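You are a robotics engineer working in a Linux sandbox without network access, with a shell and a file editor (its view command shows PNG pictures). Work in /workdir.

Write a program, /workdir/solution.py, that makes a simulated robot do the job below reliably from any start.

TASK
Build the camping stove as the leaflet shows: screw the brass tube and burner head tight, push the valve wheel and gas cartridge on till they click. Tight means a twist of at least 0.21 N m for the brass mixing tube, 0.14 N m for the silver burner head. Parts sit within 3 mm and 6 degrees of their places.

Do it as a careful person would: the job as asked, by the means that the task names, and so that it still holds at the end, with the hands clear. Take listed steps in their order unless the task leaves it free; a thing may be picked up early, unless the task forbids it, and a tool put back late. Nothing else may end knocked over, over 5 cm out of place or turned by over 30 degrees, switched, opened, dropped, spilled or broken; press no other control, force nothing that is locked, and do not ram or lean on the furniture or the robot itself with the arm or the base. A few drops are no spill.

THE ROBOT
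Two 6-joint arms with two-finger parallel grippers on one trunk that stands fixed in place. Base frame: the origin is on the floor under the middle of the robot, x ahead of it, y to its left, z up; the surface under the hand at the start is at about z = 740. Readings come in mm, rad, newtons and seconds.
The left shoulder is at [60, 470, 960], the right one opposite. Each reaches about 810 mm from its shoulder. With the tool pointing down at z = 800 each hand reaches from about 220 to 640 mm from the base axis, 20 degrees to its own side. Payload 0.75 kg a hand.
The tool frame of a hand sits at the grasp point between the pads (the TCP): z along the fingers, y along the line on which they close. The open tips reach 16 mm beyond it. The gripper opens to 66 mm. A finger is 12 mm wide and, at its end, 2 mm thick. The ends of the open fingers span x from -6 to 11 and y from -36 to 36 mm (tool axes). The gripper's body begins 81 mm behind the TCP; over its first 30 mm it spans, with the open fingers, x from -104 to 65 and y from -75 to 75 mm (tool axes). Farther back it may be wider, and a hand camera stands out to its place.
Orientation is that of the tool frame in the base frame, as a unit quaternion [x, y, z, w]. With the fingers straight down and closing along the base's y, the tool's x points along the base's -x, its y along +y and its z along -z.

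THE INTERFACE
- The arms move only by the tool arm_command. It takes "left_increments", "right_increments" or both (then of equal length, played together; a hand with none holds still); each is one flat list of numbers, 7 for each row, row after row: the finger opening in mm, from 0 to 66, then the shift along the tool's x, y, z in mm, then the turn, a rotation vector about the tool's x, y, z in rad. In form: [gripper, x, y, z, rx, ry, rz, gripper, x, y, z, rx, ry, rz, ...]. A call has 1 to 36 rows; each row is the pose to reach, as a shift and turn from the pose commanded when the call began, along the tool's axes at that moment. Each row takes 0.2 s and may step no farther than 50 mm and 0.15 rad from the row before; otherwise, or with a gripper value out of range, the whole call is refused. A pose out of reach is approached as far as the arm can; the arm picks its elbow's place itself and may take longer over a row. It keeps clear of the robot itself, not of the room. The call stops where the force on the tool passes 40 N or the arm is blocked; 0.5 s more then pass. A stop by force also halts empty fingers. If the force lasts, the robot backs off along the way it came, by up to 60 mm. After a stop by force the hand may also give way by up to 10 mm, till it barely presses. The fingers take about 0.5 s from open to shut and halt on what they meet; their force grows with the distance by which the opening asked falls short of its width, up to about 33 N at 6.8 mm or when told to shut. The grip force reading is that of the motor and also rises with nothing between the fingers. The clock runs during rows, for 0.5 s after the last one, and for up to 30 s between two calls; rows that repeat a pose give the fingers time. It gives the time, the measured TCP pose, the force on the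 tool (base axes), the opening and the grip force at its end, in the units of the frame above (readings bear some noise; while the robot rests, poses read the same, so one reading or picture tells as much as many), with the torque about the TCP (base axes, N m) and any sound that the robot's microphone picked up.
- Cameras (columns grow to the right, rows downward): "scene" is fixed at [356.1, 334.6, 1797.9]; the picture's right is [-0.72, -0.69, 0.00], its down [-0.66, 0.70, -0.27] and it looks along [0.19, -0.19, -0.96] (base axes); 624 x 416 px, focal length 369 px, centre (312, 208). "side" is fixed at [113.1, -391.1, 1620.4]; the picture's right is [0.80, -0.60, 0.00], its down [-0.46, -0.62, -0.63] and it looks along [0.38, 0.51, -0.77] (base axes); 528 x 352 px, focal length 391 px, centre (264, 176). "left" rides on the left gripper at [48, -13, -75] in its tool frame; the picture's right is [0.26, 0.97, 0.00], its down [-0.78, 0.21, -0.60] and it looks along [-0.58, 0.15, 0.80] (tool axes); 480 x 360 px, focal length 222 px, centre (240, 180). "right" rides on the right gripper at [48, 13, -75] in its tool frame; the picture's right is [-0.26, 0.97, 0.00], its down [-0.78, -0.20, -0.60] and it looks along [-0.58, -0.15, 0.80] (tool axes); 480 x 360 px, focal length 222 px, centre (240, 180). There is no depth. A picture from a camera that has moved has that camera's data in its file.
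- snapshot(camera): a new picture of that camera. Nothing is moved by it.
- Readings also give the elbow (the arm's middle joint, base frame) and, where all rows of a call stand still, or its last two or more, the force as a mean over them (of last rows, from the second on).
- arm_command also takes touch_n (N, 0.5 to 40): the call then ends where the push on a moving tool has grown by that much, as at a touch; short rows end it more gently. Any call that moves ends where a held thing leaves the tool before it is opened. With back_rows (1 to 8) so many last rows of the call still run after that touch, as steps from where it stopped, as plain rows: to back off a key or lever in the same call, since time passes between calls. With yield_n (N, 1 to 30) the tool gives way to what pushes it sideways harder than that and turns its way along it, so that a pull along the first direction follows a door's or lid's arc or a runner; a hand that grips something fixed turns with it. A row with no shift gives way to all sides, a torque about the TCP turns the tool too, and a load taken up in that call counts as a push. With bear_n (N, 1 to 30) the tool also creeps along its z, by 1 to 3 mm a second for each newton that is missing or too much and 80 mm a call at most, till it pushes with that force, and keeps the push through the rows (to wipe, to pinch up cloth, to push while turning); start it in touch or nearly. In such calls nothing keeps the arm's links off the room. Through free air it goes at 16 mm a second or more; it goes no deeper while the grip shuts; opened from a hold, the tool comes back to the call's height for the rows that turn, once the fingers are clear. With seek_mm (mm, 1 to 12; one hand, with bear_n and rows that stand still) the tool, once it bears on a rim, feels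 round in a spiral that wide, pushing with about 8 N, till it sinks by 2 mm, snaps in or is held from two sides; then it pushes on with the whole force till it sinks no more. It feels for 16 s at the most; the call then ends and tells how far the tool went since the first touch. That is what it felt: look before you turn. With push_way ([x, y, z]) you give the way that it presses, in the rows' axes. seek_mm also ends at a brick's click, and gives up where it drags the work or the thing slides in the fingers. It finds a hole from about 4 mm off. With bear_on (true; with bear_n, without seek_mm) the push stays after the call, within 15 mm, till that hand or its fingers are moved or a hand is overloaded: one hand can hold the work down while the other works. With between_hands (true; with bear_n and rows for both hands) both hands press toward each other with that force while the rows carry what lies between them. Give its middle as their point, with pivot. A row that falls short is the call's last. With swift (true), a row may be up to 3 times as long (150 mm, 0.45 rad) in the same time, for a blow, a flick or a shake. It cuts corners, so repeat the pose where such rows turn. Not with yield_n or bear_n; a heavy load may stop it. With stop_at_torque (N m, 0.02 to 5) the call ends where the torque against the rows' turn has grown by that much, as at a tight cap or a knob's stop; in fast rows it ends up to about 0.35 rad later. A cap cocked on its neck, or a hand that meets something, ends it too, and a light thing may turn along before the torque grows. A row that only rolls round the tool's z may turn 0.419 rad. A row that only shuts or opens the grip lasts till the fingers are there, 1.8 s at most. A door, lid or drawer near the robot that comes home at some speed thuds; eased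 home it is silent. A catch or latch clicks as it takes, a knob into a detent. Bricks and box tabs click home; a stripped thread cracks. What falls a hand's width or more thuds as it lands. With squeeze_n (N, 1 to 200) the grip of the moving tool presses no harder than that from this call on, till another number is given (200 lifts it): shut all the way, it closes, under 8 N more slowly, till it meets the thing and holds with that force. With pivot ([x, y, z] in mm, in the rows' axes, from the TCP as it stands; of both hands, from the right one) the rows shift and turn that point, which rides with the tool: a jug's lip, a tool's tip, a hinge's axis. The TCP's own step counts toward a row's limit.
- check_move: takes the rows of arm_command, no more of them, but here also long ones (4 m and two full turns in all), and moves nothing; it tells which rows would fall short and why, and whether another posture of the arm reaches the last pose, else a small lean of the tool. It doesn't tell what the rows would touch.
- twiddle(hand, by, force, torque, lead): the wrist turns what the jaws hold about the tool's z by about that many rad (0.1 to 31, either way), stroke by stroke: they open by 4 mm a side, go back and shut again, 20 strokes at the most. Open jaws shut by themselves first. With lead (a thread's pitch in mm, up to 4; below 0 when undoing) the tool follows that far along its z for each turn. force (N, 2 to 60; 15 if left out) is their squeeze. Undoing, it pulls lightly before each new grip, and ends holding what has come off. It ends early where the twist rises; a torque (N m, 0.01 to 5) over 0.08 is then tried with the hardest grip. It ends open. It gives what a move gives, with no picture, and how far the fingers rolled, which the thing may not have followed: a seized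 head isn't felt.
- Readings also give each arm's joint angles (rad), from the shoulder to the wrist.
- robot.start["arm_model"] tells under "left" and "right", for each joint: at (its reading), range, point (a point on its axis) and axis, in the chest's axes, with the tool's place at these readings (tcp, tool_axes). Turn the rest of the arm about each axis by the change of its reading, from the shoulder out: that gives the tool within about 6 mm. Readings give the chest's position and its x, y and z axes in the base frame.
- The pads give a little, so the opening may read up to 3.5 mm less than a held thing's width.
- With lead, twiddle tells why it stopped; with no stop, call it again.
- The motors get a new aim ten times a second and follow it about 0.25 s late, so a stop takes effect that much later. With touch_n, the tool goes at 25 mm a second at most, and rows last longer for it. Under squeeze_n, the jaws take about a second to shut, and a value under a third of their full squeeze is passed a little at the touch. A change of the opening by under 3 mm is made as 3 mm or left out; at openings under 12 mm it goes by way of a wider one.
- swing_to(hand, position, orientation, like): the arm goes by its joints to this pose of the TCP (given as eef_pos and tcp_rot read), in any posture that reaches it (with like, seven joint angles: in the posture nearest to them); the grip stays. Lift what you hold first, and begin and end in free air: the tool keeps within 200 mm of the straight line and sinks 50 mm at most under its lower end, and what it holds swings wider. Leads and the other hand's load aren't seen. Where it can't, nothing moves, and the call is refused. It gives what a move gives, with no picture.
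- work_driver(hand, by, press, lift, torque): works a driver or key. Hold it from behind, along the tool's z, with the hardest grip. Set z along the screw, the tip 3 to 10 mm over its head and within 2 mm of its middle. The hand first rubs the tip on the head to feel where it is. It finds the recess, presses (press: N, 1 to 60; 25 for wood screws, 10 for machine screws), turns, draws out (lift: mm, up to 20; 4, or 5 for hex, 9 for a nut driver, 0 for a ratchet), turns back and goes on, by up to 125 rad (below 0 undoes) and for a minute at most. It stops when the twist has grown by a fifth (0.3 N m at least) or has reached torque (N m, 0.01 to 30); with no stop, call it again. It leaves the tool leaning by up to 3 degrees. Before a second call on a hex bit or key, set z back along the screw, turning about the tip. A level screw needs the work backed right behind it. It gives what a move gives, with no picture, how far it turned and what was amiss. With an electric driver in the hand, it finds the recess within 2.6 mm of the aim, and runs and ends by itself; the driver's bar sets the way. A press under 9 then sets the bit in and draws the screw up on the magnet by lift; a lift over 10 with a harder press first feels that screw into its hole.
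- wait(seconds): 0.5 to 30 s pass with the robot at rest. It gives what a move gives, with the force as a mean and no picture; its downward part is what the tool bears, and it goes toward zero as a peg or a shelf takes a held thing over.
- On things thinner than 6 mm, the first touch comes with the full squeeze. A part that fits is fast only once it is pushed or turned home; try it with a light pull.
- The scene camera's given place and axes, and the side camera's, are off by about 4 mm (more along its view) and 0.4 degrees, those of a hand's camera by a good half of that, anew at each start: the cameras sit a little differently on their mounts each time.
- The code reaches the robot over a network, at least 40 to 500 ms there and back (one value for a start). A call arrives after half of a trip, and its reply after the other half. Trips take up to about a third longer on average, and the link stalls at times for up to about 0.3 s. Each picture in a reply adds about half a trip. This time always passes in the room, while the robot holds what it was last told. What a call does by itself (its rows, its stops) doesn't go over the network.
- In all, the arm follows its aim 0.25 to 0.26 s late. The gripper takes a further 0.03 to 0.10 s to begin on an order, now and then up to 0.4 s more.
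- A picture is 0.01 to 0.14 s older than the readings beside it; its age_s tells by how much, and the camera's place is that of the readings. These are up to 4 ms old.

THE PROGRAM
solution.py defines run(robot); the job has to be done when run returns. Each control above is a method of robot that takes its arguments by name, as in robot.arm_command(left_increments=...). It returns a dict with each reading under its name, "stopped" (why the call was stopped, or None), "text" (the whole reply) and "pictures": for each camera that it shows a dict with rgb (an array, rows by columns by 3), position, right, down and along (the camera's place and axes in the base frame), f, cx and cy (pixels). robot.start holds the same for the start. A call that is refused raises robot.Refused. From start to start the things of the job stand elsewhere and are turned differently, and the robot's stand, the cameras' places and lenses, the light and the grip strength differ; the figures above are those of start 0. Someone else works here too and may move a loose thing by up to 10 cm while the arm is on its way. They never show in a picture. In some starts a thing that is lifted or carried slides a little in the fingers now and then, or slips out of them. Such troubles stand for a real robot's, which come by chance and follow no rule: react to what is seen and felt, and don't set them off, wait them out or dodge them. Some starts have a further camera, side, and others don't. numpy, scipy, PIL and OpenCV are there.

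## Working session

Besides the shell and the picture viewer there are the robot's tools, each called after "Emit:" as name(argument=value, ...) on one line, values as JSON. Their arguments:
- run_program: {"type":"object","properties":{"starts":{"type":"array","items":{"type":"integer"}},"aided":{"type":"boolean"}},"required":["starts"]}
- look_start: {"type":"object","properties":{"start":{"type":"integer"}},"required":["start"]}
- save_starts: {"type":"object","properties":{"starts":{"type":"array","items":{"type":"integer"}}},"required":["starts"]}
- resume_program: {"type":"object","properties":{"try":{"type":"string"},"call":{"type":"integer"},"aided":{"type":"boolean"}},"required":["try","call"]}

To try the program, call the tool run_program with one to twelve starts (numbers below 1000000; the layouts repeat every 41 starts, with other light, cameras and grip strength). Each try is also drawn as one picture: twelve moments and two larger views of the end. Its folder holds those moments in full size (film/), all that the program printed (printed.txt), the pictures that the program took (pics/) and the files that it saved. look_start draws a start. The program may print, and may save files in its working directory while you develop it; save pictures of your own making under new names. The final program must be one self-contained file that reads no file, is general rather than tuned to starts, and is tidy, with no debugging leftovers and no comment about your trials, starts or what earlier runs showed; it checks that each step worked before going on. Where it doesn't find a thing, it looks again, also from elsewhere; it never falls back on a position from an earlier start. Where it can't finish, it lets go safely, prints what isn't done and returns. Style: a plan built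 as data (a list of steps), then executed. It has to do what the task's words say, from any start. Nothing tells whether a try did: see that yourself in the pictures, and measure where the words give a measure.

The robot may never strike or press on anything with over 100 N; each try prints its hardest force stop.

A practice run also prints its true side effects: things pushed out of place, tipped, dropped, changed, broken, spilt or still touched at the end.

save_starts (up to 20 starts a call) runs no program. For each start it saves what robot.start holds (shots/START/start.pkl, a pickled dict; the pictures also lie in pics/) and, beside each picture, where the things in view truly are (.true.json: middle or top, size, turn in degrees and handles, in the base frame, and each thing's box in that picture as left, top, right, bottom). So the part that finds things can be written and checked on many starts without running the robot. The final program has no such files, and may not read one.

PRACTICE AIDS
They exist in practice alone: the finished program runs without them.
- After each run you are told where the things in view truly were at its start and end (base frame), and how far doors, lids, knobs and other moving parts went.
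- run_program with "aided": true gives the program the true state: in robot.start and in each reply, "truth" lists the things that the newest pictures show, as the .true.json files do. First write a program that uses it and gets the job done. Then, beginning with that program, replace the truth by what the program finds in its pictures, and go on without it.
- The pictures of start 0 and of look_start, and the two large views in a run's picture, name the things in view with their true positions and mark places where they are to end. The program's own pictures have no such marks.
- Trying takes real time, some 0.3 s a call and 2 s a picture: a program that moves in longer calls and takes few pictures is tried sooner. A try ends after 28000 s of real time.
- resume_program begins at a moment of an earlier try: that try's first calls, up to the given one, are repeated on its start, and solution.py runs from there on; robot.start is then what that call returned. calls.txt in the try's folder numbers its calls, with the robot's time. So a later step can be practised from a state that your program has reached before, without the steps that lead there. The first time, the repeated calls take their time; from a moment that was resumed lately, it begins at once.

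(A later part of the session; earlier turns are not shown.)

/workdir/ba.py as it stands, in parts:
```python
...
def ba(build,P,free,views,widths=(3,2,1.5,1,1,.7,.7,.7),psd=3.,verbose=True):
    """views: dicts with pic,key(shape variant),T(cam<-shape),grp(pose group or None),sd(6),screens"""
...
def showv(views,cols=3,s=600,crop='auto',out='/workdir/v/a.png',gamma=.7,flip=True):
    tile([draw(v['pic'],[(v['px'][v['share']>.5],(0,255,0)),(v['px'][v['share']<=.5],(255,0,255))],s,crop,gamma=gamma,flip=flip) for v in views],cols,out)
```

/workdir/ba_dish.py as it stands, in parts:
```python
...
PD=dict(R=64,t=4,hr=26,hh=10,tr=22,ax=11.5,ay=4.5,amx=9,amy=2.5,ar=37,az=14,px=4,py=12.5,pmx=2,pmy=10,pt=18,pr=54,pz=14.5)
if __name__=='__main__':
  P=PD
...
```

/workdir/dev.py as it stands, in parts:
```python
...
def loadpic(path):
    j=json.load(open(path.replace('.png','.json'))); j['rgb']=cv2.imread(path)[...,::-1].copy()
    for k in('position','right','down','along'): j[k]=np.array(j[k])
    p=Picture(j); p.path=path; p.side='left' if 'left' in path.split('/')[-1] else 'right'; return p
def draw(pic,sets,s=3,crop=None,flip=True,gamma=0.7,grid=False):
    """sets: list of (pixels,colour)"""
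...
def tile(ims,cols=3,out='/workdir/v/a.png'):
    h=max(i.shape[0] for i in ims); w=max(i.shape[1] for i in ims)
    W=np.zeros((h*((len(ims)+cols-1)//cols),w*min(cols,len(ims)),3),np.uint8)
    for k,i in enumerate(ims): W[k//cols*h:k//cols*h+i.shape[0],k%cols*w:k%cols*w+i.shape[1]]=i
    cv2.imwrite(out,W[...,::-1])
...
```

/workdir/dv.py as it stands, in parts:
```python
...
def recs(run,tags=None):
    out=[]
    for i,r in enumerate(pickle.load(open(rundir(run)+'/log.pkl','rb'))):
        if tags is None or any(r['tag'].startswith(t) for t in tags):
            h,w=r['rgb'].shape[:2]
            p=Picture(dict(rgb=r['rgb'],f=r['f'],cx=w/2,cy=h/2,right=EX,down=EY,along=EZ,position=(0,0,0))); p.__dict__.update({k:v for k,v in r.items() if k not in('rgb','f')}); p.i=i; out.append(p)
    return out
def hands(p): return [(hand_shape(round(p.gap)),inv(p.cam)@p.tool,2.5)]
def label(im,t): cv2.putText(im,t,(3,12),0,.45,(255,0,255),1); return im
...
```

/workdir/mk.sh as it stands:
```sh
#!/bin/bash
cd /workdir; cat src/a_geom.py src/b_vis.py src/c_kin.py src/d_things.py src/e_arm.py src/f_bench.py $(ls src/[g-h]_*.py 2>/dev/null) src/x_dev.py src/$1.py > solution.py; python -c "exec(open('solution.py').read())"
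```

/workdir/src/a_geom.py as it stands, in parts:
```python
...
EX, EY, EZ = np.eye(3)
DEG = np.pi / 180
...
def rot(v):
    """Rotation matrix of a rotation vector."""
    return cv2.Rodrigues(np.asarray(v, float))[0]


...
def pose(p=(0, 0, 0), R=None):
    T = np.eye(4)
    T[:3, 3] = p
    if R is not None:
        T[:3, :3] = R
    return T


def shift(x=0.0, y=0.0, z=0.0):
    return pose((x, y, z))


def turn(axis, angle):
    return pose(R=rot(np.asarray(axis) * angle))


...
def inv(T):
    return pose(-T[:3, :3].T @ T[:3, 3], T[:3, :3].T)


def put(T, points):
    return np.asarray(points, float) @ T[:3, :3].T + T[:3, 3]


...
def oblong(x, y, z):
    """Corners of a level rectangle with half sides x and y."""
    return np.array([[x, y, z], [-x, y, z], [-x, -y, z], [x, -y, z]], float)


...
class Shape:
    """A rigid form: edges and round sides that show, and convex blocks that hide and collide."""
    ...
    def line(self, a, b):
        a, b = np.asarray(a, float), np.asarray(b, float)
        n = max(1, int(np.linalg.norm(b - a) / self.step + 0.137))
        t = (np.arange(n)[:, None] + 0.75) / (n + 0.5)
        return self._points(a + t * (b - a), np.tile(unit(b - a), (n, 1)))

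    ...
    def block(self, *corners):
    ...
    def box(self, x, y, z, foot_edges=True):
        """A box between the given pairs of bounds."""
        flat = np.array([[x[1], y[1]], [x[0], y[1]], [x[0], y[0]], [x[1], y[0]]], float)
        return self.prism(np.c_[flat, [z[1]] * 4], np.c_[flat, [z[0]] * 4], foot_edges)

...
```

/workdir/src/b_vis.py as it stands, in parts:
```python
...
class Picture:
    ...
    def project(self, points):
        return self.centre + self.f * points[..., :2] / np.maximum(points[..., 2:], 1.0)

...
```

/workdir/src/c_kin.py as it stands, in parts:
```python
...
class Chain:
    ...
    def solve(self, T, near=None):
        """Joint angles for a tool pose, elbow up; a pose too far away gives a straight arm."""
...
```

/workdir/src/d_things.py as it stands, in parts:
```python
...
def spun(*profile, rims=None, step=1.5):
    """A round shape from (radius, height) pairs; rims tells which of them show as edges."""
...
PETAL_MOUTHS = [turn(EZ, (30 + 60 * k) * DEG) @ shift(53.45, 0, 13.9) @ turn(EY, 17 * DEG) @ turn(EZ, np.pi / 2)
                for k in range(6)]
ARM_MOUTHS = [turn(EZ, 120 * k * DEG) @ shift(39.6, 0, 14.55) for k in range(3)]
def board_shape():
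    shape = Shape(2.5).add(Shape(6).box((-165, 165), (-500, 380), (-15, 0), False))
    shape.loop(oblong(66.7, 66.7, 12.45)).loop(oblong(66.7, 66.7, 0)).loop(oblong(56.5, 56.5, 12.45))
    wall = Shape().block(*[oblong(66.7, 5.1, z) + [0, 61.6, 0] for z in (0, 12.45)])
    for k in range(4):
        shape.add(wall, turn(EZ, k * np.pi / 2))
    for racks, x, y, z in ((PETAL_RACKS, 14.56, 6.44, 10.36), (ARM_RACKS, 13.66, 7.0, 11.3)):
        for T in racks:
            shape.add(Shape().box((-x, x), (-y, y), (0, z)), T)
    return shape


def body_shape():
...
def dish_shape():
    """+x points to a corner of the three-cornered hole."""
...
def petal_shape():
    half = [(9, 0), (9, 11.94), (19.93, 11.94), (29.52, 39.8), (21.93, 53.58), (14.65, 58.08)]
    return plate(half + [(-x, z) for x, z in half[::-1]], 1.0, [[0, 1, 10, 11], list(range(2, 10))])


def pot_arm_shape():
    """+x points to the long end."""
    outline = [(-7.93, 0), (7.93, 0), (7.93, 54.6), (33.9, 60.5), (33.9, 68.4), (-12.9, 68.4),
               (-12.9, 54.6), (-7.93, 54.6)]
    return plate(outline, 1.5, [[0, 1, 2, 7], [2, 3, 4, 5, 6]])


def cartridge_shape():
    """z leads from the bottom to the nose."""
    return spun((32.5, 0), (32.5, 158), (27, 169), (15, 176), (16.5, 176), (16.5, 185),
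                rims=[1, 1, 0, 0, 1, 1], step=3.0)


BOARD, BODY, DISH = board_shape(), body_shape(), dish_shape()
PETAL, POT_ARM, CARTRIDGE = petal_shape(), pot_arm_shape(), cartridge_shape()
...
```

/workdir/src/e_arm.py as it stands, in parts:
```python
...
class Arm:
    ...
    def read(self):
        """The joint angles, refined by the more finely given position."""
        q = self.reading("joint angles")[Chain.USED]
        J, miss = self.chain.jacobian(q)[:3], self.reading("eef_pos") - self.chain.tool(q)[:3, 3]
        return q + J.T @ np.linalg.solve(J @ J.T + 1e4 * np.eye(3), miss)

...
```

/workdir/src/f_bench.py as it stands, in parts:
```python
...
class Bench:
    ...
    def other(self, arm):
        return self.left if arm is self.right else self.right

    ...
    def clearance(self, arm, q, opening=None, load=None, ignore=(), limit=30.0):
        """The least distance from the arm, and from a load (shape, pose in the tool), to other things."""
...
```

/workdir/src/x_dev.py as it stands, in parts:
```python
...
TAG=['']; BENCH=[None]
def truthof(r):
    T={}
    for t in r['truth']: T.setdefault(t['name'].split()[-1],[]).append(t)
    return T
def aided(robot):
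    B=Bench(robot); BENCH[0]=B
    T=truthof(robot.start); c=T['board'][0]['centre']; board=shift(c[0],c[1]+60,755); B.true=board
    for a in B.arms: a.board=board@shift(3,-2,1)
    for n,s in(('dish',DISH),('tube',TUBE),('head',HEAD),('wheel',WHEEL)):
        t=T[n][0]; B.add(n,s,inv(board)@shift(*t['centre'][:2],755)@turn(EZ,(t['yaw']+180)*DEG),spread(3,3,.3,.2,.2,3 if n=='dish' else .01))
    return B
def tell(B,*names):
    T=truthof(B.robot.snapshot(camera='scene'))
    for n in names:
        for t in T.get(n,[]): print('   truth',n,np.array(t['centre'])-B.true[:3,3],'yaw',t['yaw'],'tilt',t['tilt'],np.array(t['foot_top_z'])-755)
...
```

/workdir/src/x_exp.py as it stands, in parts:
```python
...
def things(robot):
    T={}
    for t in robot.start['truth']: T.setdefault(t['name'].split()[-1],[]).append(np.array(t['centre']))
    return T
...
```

View /workdir/v/a.png

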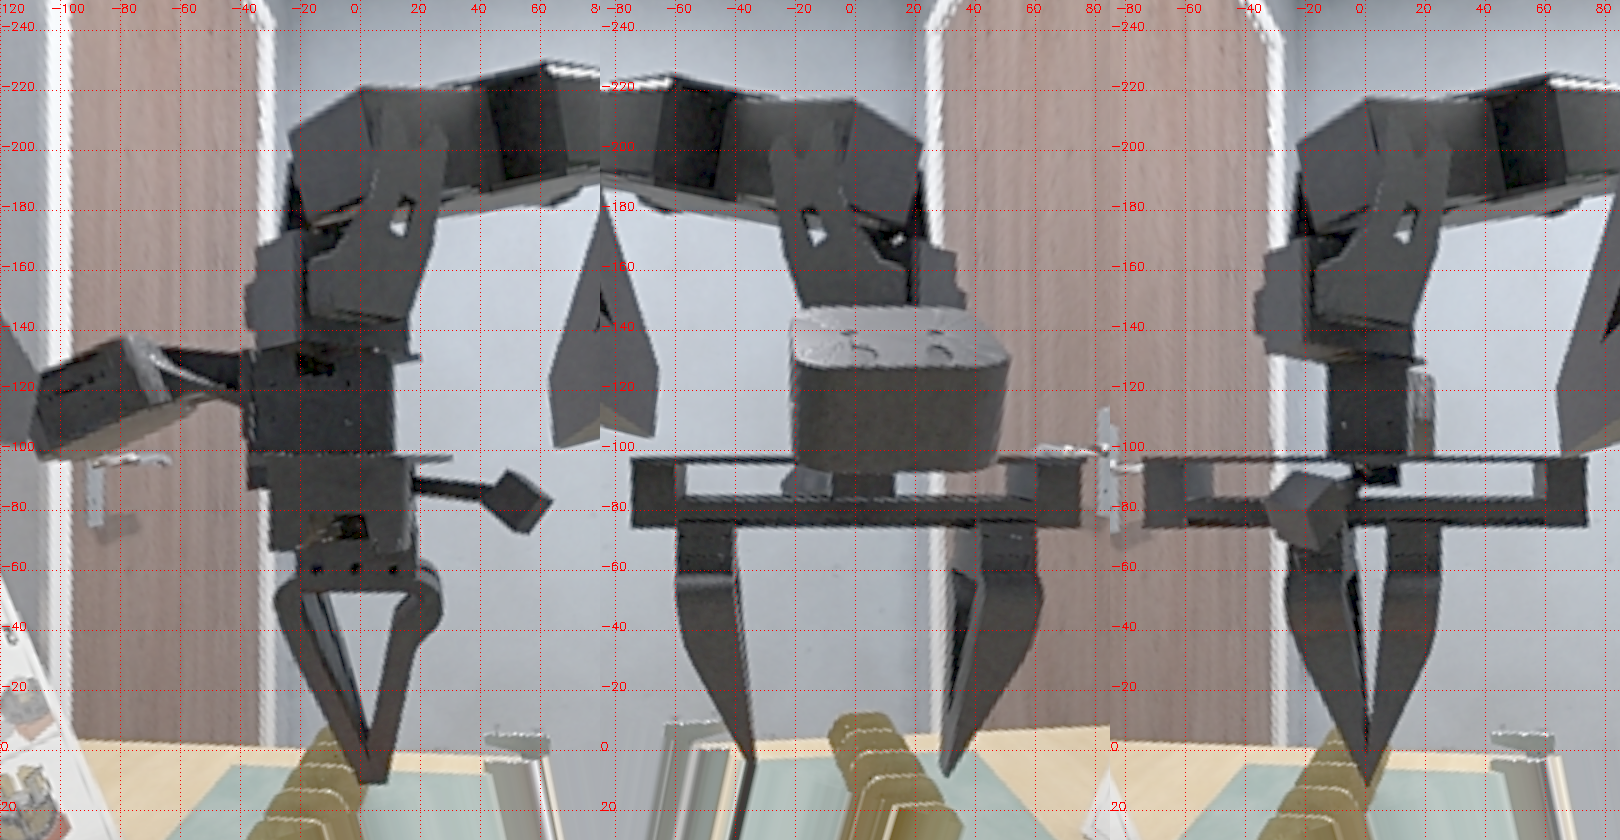

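```bash
cd /workdir && cat > t.py <<'E'
exec(open('dv.py').read())
ps=recs('006',['leaf'])+[p for p in recs('006',['cal']) if p.side=='right'][:1]
ims=[]
for p in ps:
    ims.append(label(draw(p,[],1.4,None,grid=True),str(p.i)+str(np.round(p.cam[:3,3]))))
for s in (15,):
  for c in('scene','side'):
    p=loadpic(f'shots/{s}/pics/000_{c}.png'); ims.append(draw(p,[],1.07,None,flip=False,grid=True,gamma=1))
tile(ims,2)
E
python t.py
```

```text
(no output)
```

View /workdir/v/a.png

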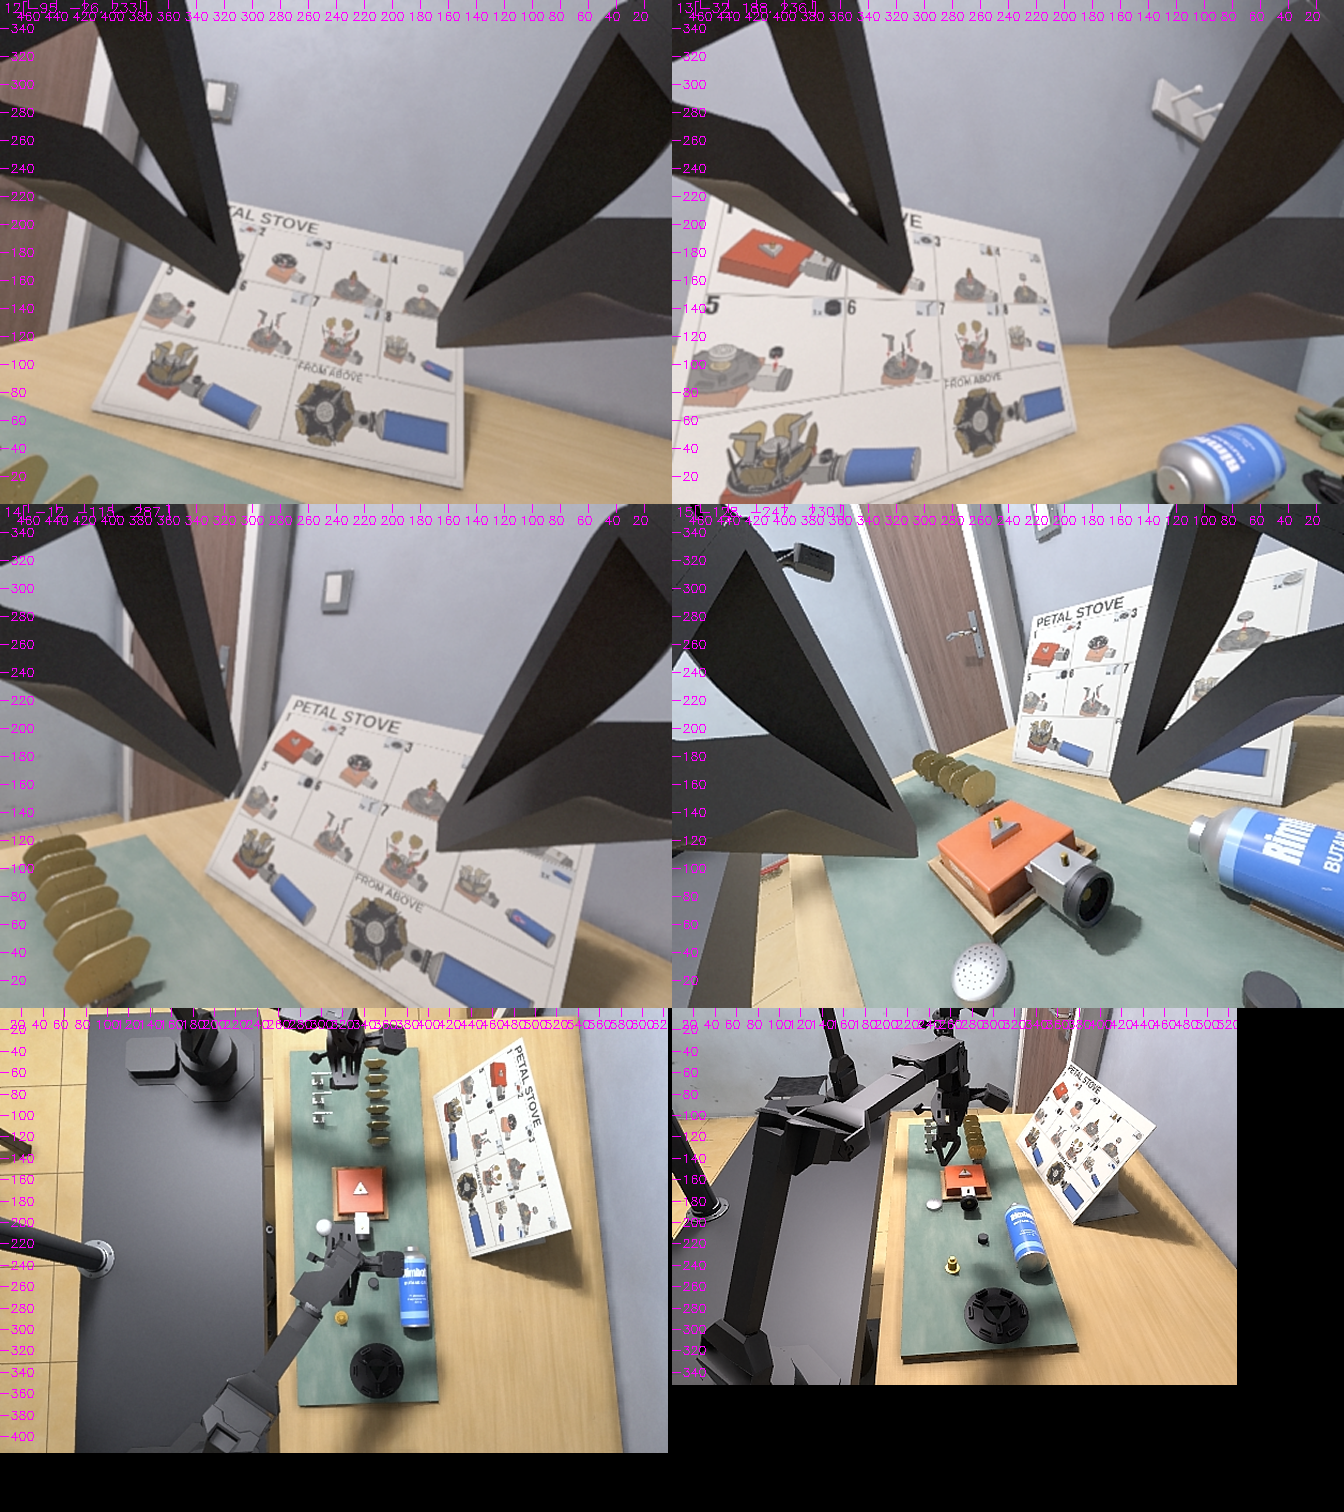

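```bash
cd /workdir && cat > t.py <<'E'
exec(open('dv.py').read())
def rails(P,k=None):
    S=Shape(3)
    for s in(1,-1):
        x=sorted((115+s*P['i'],115+s*P['o'])); S.box(x,(P['y0'],P['y1']),(0,P['h']))
    return S
ps=recs('006',['cart'])
ims=[]
for p in ps[2:6]:
    P=dict(i=20,o=28,y0=-300,y1=-190,h=7)
    ims.append(draw(p,[(p.project(put(inv(p.cam),rails(P).edges[::3,0])),(255,0,255))],600,'auto'))
views=[dict(pic=p,key=0,T=inv(p.cam),grp=i,sd=[.3,.3,.3,.001,.001,.001],screens=hands(p)+[(CARTRIDGE,inv(p.cam)@p.things['cartridge'],.3)]) for i,p in enumerate(ps)]
P,_=ba(rails,P,list(P),views,psd=5,widths=(6,5,4,3,2,1.5,1,1,.7))
showv(views[2:6],2,600,out='v/b.png')
E
python t.py
```

```text
i=23.76(+-0.2), o=23.76(+-0.2), y0=-300.60(+-0.6), y1=-189.70(+-0.4), h=6.08
sup [0.73 0.82 0.88 0.89 0.   0.86] rms 0.17Traceback (most recent call last):
  File "/workdir/t.py", line 14, in <module>
    showv(views[2:6],2,600,out='v/b.png')
    ~~~~~^^^^^^^^^^^^^^^^^^^^^^^^^^^^^^^^
  File "<string>", line 49, in showv
KeyError: 'share'
```

View /workdir/v/b.png

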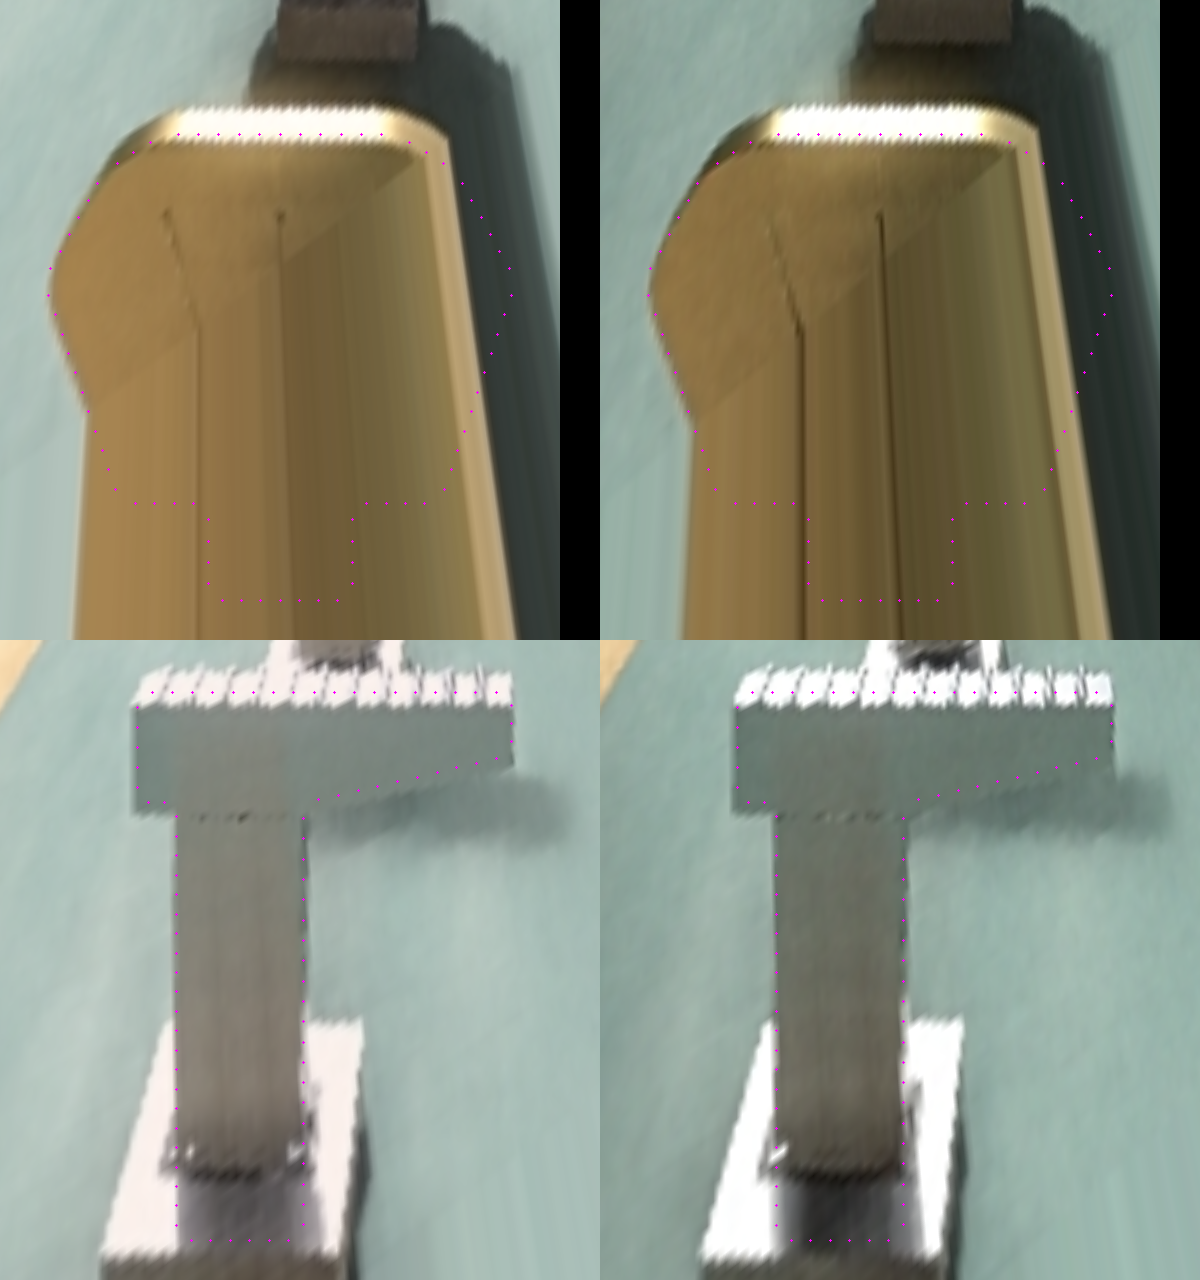

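```bash
cd /workdir && python - <<'E'
s=open('src/d_things.py').read()
s=s[:s.index('def cartridge_shape')]+'''BOARD, BODY, DISH, PETAL, POT_ARM = board_shape(), body_shape(), dish_shape(), petal_shape(), pot_arm_shape()
TUBE = spun((16, 0), (16, 2.66), (9.8, 2.66), (9.8, 26), (5.4, 26), (5.4, 35))
HEAD = spun((21.1, 0.3), (21.1, 10.8), (12, 13.3), rims=[1, 1, 0])
WHEEL = spun((12.5, 0), (12.5, 14.45), (10.7, 16.85))
CARTRIDGE = spun((32.5, 0), (32.5, 155), (32, 164), (26, 171), (16.6, 176), (16.6, 184.6),
                 rims=[1, 1, 0, 0, 1, 1], step=3.0)
TABLE = Shape().block(*[oblong(500, 900, z) for z in (-15, -60)])
LEAFLET = Shape().block(oblong(100, 330, -15) + [275, 0, 0], oblong(50, 330, 280) + [345, 0, 0])


@lru_cache(None)
def hand_shape(opening):
    """Fingers, rail, motors and cameras of a hand, in the tool's frame."""
    shape = Shape()
    tip = [(x, y, 17) for x in (-2.5, 9) for y in (0, 2)]
    root = [(-26, 5, -48), (18, 4, -35), (-22, 25, -38), (16, 25, -36), (-26, 25, -75), (20, 25, -75), (-26, 6, -75)]
    knuckle = [(x, y, z) for x, z in ((16, -33), (27, -44), (27, -60), (16, -75)) for y in (4, 25)]
    for side in (1, -1):
        for corners in (tip + root, knuckle):
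            shape.block((np.array(corners) + [0, opening / 2, 0]) * [1, side, 1])
    for xs, y, zs in (((-26, 18), 76, (-72, -100)), ((-42, 24), 26, (-100, -215)),
                      ((-107, -40), 25, (-95, -140)), ((18, 65), 27, (-69, -96))):
        shape.block([(x, side * y, z) for x in xs for side in (1, -1) for z in zs])
    return shape
'''
s=s.replace('''    for racks, x, y, z in''','''    for x in (93, 137):
        shape.block(*[oblong(3, 55.5, z) + [x, -245, 0] for z in (0, 6)])
    for racks, x, y, z in''')
open('src/d_things.py','w').write(s)
E
cat > src/g_grasp.py <<'E'


# ---------------------------------------------------------------- choosing hands and grasps
DOWN = pose(R=np.diag([-1.0, 1.0, -1.0]))


def pinch(tip, tilt, heading=0.0):
    """The tool's pose with the middle of the finger ends at tip, leaning about its closing line."""
    return pose(tip) @ turn(EZ, heading) @ turn(EY, tilt) @ DOWN @ shift(-3, 0, -16)


class Sort:
    """How a sort of part is held: grasps as (tool pose in the part, cost), and its symmetries."""

    def __init__(self, width, opening, grasps, turns):
        self.width, self.opening = width, opening
        self.grasps = sorted(grasps, key=lambda grasp: grasp[1])
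        self.turns = [turn(EZ, 2 * np.pi * k / turns) for k in range(turns)]


def round_grasps(middle, least, headings=(0.0,)):
    """Grasps across an upright round part: the pads at height middle, the ends above least."""
    grasps = []
    for tilt in np.arange(-50, 51, 10) * DEG:
        height = max(middle - 8 * np.cos(tilt), least + 6 * abs(np.sin(tilt)))
        for heading in headings:
            tip = rot(EZ * heading) @ [-5 * np.sin(tilt), 0, height]
            grasps.append((pinch(tip, tilt, heading), 6 * tilt ** 2))
    return grasps


def plate_grasps(points, tilts):
    """Grasps of a plate by its faces, with the pads at these (x, z, cost)."""
    return [(pinch((x - 6 * np.sin(tilt), 0, z - 6 * np.cos(tilt)), tilt), cost + 1.5 * tilt ** 2)
            for x, z, cost in points for tilt in np.array(tilts) * DEG]


def cartridge_grasps():
    """Grasps across the cartridge; the tool lies at right angles to it or leans along it."""
    return [(shift(z=z) @ turn(EY, np.pi / 2 + tilt) @ shift(z=-beyond) @ pinch((0, 0, 0), 0),
             ((z - 85) / 25) ** 2 + 2 * tilt ** 2 + (14 - beyond) / 4)
            for z in (85, 65, 45) for tilt in np.arange(-45, 46, 15) * DEG for beyond in (14, 8)]


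SORTS = {
    DISH: Sort(54.1, 66, round_grasps(9, 4.6, (0.0, np.pi)), 3),
    TUBE: Sort(19.6, 40, round_grasps(15, 4), 24),
    HEAD: Sort(42.2, 60, round_grasps(6, 1.2), 24),
    WHEEL: Sort(25, 42, round_grasps(9, 2), 24),
    POT_ARM: Sort(3, 16, [(turn(EZ, flip) @ G, cost) for flip in (0, np.pi) for G, cost in
                          plate_grasps([(0, 48, 0), (0, 61, 0.5)], range(-80, 81, 10))], 1),
    PETAL: Sort(2, 14, plate_grasps([(0, 38, 0), (0, 48, 0.5), (14, 40, 1), (-14, 40, 1)], range(-90, 91, 10)), 2),
    CARTRIDGE: Sort(65, 66, cartridge_grasps(), 36),
}


class Reach:
    """A hand's way to a part in the pose T, which it holds with the tool at grasp."""

    def __init__(self, arm, T, grasp, cost, q):
        self.arm, self.T, self.grasp, self.cost, self.q = arm, T, grasp, cost, q


class Planner:
    """Finds the hand, grasp and posture in which a part can be taken and set down."""

    def __init__(self, bench):
        self.bench = bench

    def strain(self, arm, q):
        """The cost of a posture: it grows toward the ends of the arm's reach and of its joints."""
        stretch = arm.chain.stretch(arm.chain.tool(q))
        room = np.minimum(q - arm.chain.low, arm.chain.high - q)[[1, 3, 4, 5]].min()
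        return (max(0, stretch - 575) / 15) ** 2 + (max(0, 0.5 - room) / 0.3) ** 2 \\
            + (max(0, 0.5 - abs(q[4])) / 0.3) ** 2 + 0.03 * q[5] ** 2 + 0.2 * q[3] ** 2

    def reach(self, arm, thing, poses, grasp, out, ignore=()):
        """The easiest way to hold a part in one of these poses, or None.

        out is the shift (board axes) that takes the part clear; the open hand leaves backward.
        """
        sort, bench = SORTS[thing.shape], self.bench
        ignore = (thing, bench.other(arm), *ignore)
        ways = [(T, arm.solve(T @ grasp)) for T in poses]
        ways = sorted((Reach(arm, T, grasp, self.strain(arm, q), q) for T, q in ways if q is not None),
                      key=lambda way: way.cost)
        best = None
        for way in ways:
            if best and way.cost >= best.cost:
                break
            tool = way.T @ grasp
            stops = [(tool, sort.opening), (pose(out) @ tool, sort.width), (pose(out / 2) @ tool, sort.width)]
            stops += [(tool @ shift(z=-back), sort.opening) for back in (15, 30, 45)]
            room = 6.0
            for T, opening in stops:
                q = arm.solve(T, way.q)
                inside = q is not None and np.abs(q - way.q).max() < 0.7
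                room = bench.clearance(arm, q, opening, ignore=ignore, limit=room) if inside else 0
                if room < 0.8:
                    break
            else:
                way.cost += (6 - room) ** 2 / 8 * (thing.shape is not HEAD)
                best = way if not best or way.cost < best.cost else best
        return best

    def options(self, thing, T, out, arms=None, ignore=()):
        """For each hand and grasp the easiest way to hold a part that has the pose T."""
        sort = SORTS[thing.shape]
        poses = [T @ S for S in sort.turns]
        ways = {(arm, k): self.reach(arm, thing, poses, grasp, out, ignore)
                for arm in arms or self.bench.arms for k, (grasp, _) in enumerate(sort.grasps)}
        return {key: way for key, way in ways.items() if way}
E
cat > t4.py <<'E'
exec(open('dv.py').read())
_s=open('src/x_dev.py').read(); exec(_s[_s.index('def truthof'):_s.index('def tell')]); BENCH=[None]
class Rob:
    def __init__(s,n):
        s.start=pickle.load(open(f'shots/{n}/start.pkl','rb')); T=json.load(open(f'shots/{n}/pics/000_scene.true.json'))
        names={t['name'] for t in T}
        s.start['truth']=T+[t for t in json.load(open(f'shots/{n}/pics/000_side.true.json')) if t['name'] not in names]
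if __name__=='__main__':
  for n in map(int,sys.argv[1:]):
    B=aided(Rob(n)); P=Planner(B); T=B.things
    for a in B.arms: a.board=B.true
    print('start',n,B.true[:2,3]); t0=time.time()
    D=shift(z=38.44)@turn(EZ,np.pi/2)
    steps=[('dish',D,30),('tube',shift(z=50.44),20),('head',shift(z=76.4),18),('wheel',shift(0,-94.1,53),18)]
    steps+=[(f'pot arm {k+1}',D@ARM_MOUTHS[j]@shift(z=-11),20) for k,j in enumerate((2,0,1))]
    steps+=[(f'petal {k+1}',D@PETAL_MOUTHS[j]@shift(z=-10.8),20) for k,j in enumerate((3,4,5,2,0,1))]
    steps+=[('cartridge',shift(0,-121+9-184.6,33.3)@turn(EX,-np.pi/2),-20)]
    out=[]
    for name,S,h in steps:
        t=T[name]; so=SORTS[t.shape]
        a=P.options(t,t.T,np.array([0,0,22.])); b=P.options(t,S,S[:3,2]*h)
        both=sorted(((a[k].cost+b[k].cost+so.grasps[k[1]][1],k) for k in a if k in b),key=lambda x:x[0])
        def d(k): G=so.grasps[k[1]][0]; return f'{k[0].side[0]}{np.degrees(np.arccos(np.clip(-G[2,2],-1,1))):.0f}'
        best=lambda o:(lambda k:f'{d(k)}:{o[k].cost+so.grasps[k[1]][1]:.1f}')(min(o,key=lambda k:o[k].cost+so.grasps[k[1]][1])) if o else 'NONE'
        az=np.degrees(np.arctan2(S[1,3],S[0,3]))%360
        out.append(f"{name[:3]}{f'{az:.0f}' if name[0]=='p' else ''} "+(f'{d(both[0][1])}:{both[0][0]:.1f}' if both else '--')+(f'[{best(a)}>{best(b)}]' if not both or both[0][0]>5 else ''))
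        t.rest=S
    print('  ',' | '.join(out),f'{time.time()-t0:.0f}s')
E
(python t4.py 15 25 8 39 9 > v/o1.txt &  python t4.py 0 1 10 3 12 > v/o2.txt; wait); cat v/o1.txt v/o2.txt
```

```text
Traceback (most recent call last):
  File "/workdir/t4.py", line 1, in <module>
    exec(open('dv.py').read())
    ~~~~^^^^^^^^^^^^^^^^^^^^^^
  File "<string>", line 3, in <module>
  File "<string>", line 74
    return (max(0, stretch - 575) / 15) ** 2 + (max(0, 0.5 - room) / 0.3) ** 2 \\
                                                                                ^
SyntaxError: unexpected character after line continuation character
Traceback (most recent call last):
  File "/workdir/t4.py", line 1, in <module>
    exec(open('dv.py').read())
    ~~~~^^^^^^^^^^^^^^^^^^^^^^
  File "<string>", line 3, in <module>
  File "<string>", line 74
    return (max(0, stretch - 575) / 15) ** 2 + (max(0, 0.5 - room) / 0.3) ** 2 \\
                                                                                ^
SyntaxError: unexpected character after line continuation character
```

```bash
cd /workdir && sed -i 's/\\\\$/\\/' src/g_grasp.py && export OMP_NUM_THREADS=1 OPENBLAS_NUM_THREADS=1; (python t4.py 15 25 8 39 9 > v/o1.txt &  python t4.py 0 1 10 3 12 > v/o2.txt; wait); cat v/o1.txt v/o2.txt
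```

```text
Traceback (most recent call last):
  File "/workdir/t4.py", line 10, in <module>
    B=aided(Rob(n)); P=Planner(B); T=B.things
            ~~~^^^
  File "/workdir/t4.py", line 6, in __init__
    names={t['name'] for t in T}
           ~^^^^^^^^
TypeError: string indices must be integers, not 'str'
Traceback (most recent call last):
  File "/workdir/t4.py", line 10, in <module>
    B=aided(Rob(n)); P=Planner(B); T=B.things
            ~~~^^^
  File "/workdir/t4.py", line 6, in __init__
    names={t['name'] for t in T}
           ~^^^^^^^^
TypeError: string indices must be integers, not 'str'
```

```bash
cd /workdir && sed -i "s/_scene.true.json'))/_scene.true.json'))['things']/; s/_side.true.json')) if/_side.true.json'))['things'] if/" t4.py && export OMP_NUM_THREADS=1 OPENBLAS_NUM_THREADS=1; (python t4.py 15 25 8 39 9 > v/o1.txt &  python t4.py 0 1 10 3 12 > v/o2.txt; wait); cat v/o1.txt v/o2.txt
```

```text
start 15 [408. 150.]
   dis r50:7.5[r0:0.7>l0:0.7] | tub l30:4.3 | hea l50:5.0[l50:4.9>l0:0.0] | whe r20:5.0[r10:3.3>l0:0.6] | pot330 l0:0.0 | pot90 l0:0.2 | pot210 l0:0.1 | pet300 l20:1.0 | pet360 l10:0.3 | pet60 l0:0.0 | pet240 l0:0.0 | pet120 l0:0.1 | pet180 l0:0.0 | car r105:0.8 29s
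start 25 [408.   0.]
   dis r10:1.9 | tub r10:0.6 | hea r50:5.3[r50:5.0>l10:0.3] | whe r0:3.6 | pot330 l20:0.5 | pot90 l10:0.2 | pot210 l10:1.7 | pet300 --[l10:0.1>r10:0.1] | pet360 l40:2.0 | pet60 l10:0.1 | pet240 l30:2.4 | pet120 l0:0.1 | pet180 l0:0.0 | car r90:0.3 30s
start 8 [508.   0.]
   dis r20:3.1 | tub r20:2.5 | hea r50:5.4[r50:5.0>r30:1.8] | whe r10:4.3 | pot330 l40:1.6 | pot90 l30:0.8 | pot210 --[l0:0.0>r20:0.3] | pet300 --[l20:1.1>r30:0.5] | pet360 --[l20:0.3>NONE] | pet60 l20:1.0 | pet240 --[l10:0.1>r0:0.1] | pet120 l10:0.1 | pet180 l10:0.2 | car r105:1.0 22s
start 39 [558.  50.]
   dis r40:7.0[r0:0.7>l30:2.6] | tub r40:6.1[r0:0.0>l30:2.3] | hea l50:5.9[r50:5.2>l30:1.8] | whe r30:6.5[r10:3.8>r30:3.5] | pot330 l40:1.6 | pot90 l30:1.3 | pot210 --[l0:0.0>r40:1.1] | pet300 --[l20:1.3>r40:1.4] | pet360 --[l20:0.5>NONE] | pet60 l20:1.4 | pet240 l30:4.7 | pet120 l10:0.2 | pet180 l10:0.2 | car r105:4.1 18s
start 9 [558. 100.]
   dis --[r0:0.7>l20:1.7] | tub --[r20:1.4>l20:1.2] | hea r50:8.8[r50:4.8>l20:0.9] | whe l40:7.5[l10:3.9>l40:4.7] | pot330 l30:1.0 | pot90 l20:0.6 | pot210 l30:1.6 | pet300 --[l10:0.9>r50:2.6] | pet360 --[l20:0.3>NONE] | pet60 l20:0.9 | pet240 l20:2.0 | pet120 l10:0.1 | pet180 l10:0.1 | car r120:5.9[r120:5.7>r105:0.4] 18s
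start 0 [558. 150.]
   dis --[r0:0.8>l10:1.2] | tub l50:8.1[r10:0.8>l10:0.6] | hea --[NONE>l10:0.4] | whe l40:8.3[r0:3.1>l30:3.2] | pot330 l20:0.5 | pot90 l10:0.3 | pot210 l10:0.4 | pet300 --[l10:0.4>r60:5.6] | pet360 --[l20:0.2>NONE] | pet60 l10:0.5 | pet240 l20:0.8 | pet120 l10:0.1 | pet180 l10:0.1 | car --[NONE>r105:0.9] 17s
start 1 [558. 200.]
   dis --[r0:0.7>l10:1.0] | tub l20:1.7 | hea --[r50:5.2>l10:0.2] | whe l40:9.1[r30:5.9>l20:2.1] | pot330 l20:0.3 | pot90 l10:0.2 | pot210 l10:0.2 | pet300 l60:6.9[l10:0.2>l60:4.9] | pet360 --[l10:0.1>NONE] | pet60 l10:0.2 | pet240 l10:0.2 | pet120 l10:0.1 | pet180 l10:0.1 | car --[NONE>r120:1.7] 15s
start 10 [458.   0.]
   dis r20:2.4 | tub r20:1.6 | hea --[NONE>l20:0.8] | whe r0:3.8 | pot330 l30:0.9 | pot90 l20:0.4 | pot210 --[l0:0.0>r10:0.1] | pet300 --[l10:0.3>r20:0.2] | pet360 l50:4.1 | pet60 l10:0.3 | pet240 l30:3.6 | pet120 l0:0.1 | pet180 l10:0.1 | car r90:0.4 26s
start 3 [508. 100.]
   dis r50:7.5[r0:0.7>l10:1.1] | tub --[NONE>l10:0.4] | hea --[NONE>l10:0.3] | whe l30:5.9[l10:3.6>l30:3.0] | pot330 l20:0.4 | pot90 l10:0.2 | pot210 l10:0.3 | pet300 --[l10:0.1>r40:1.3] | pet360 l50:4.5 | pet60 l10:0.1 | pet240 l20:0.9 | pet120 l0:0.1 | pet180 l0:0.0 | car r120:2.5 22s
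start 12 [458. 200.]
   dis l50:8.1[r0:0.7>l0:0.7] | tub l10:0.5 | hea l50:5.2[r50:5.0>l0:0.0] | whe r40:7.7[r10:3.4>l0:0.6] | pot330 l0:0.0 | pot90 l0:0.1 | pot210 l0:0.1 | pet300 l20:1.1 | pet360 l20:0.5 | pet60 l0:0.0 | pet240 l0:0.0 | pet120 l0:0.1 | pet180 l0:0.0 | car r120:2.7 26s
```

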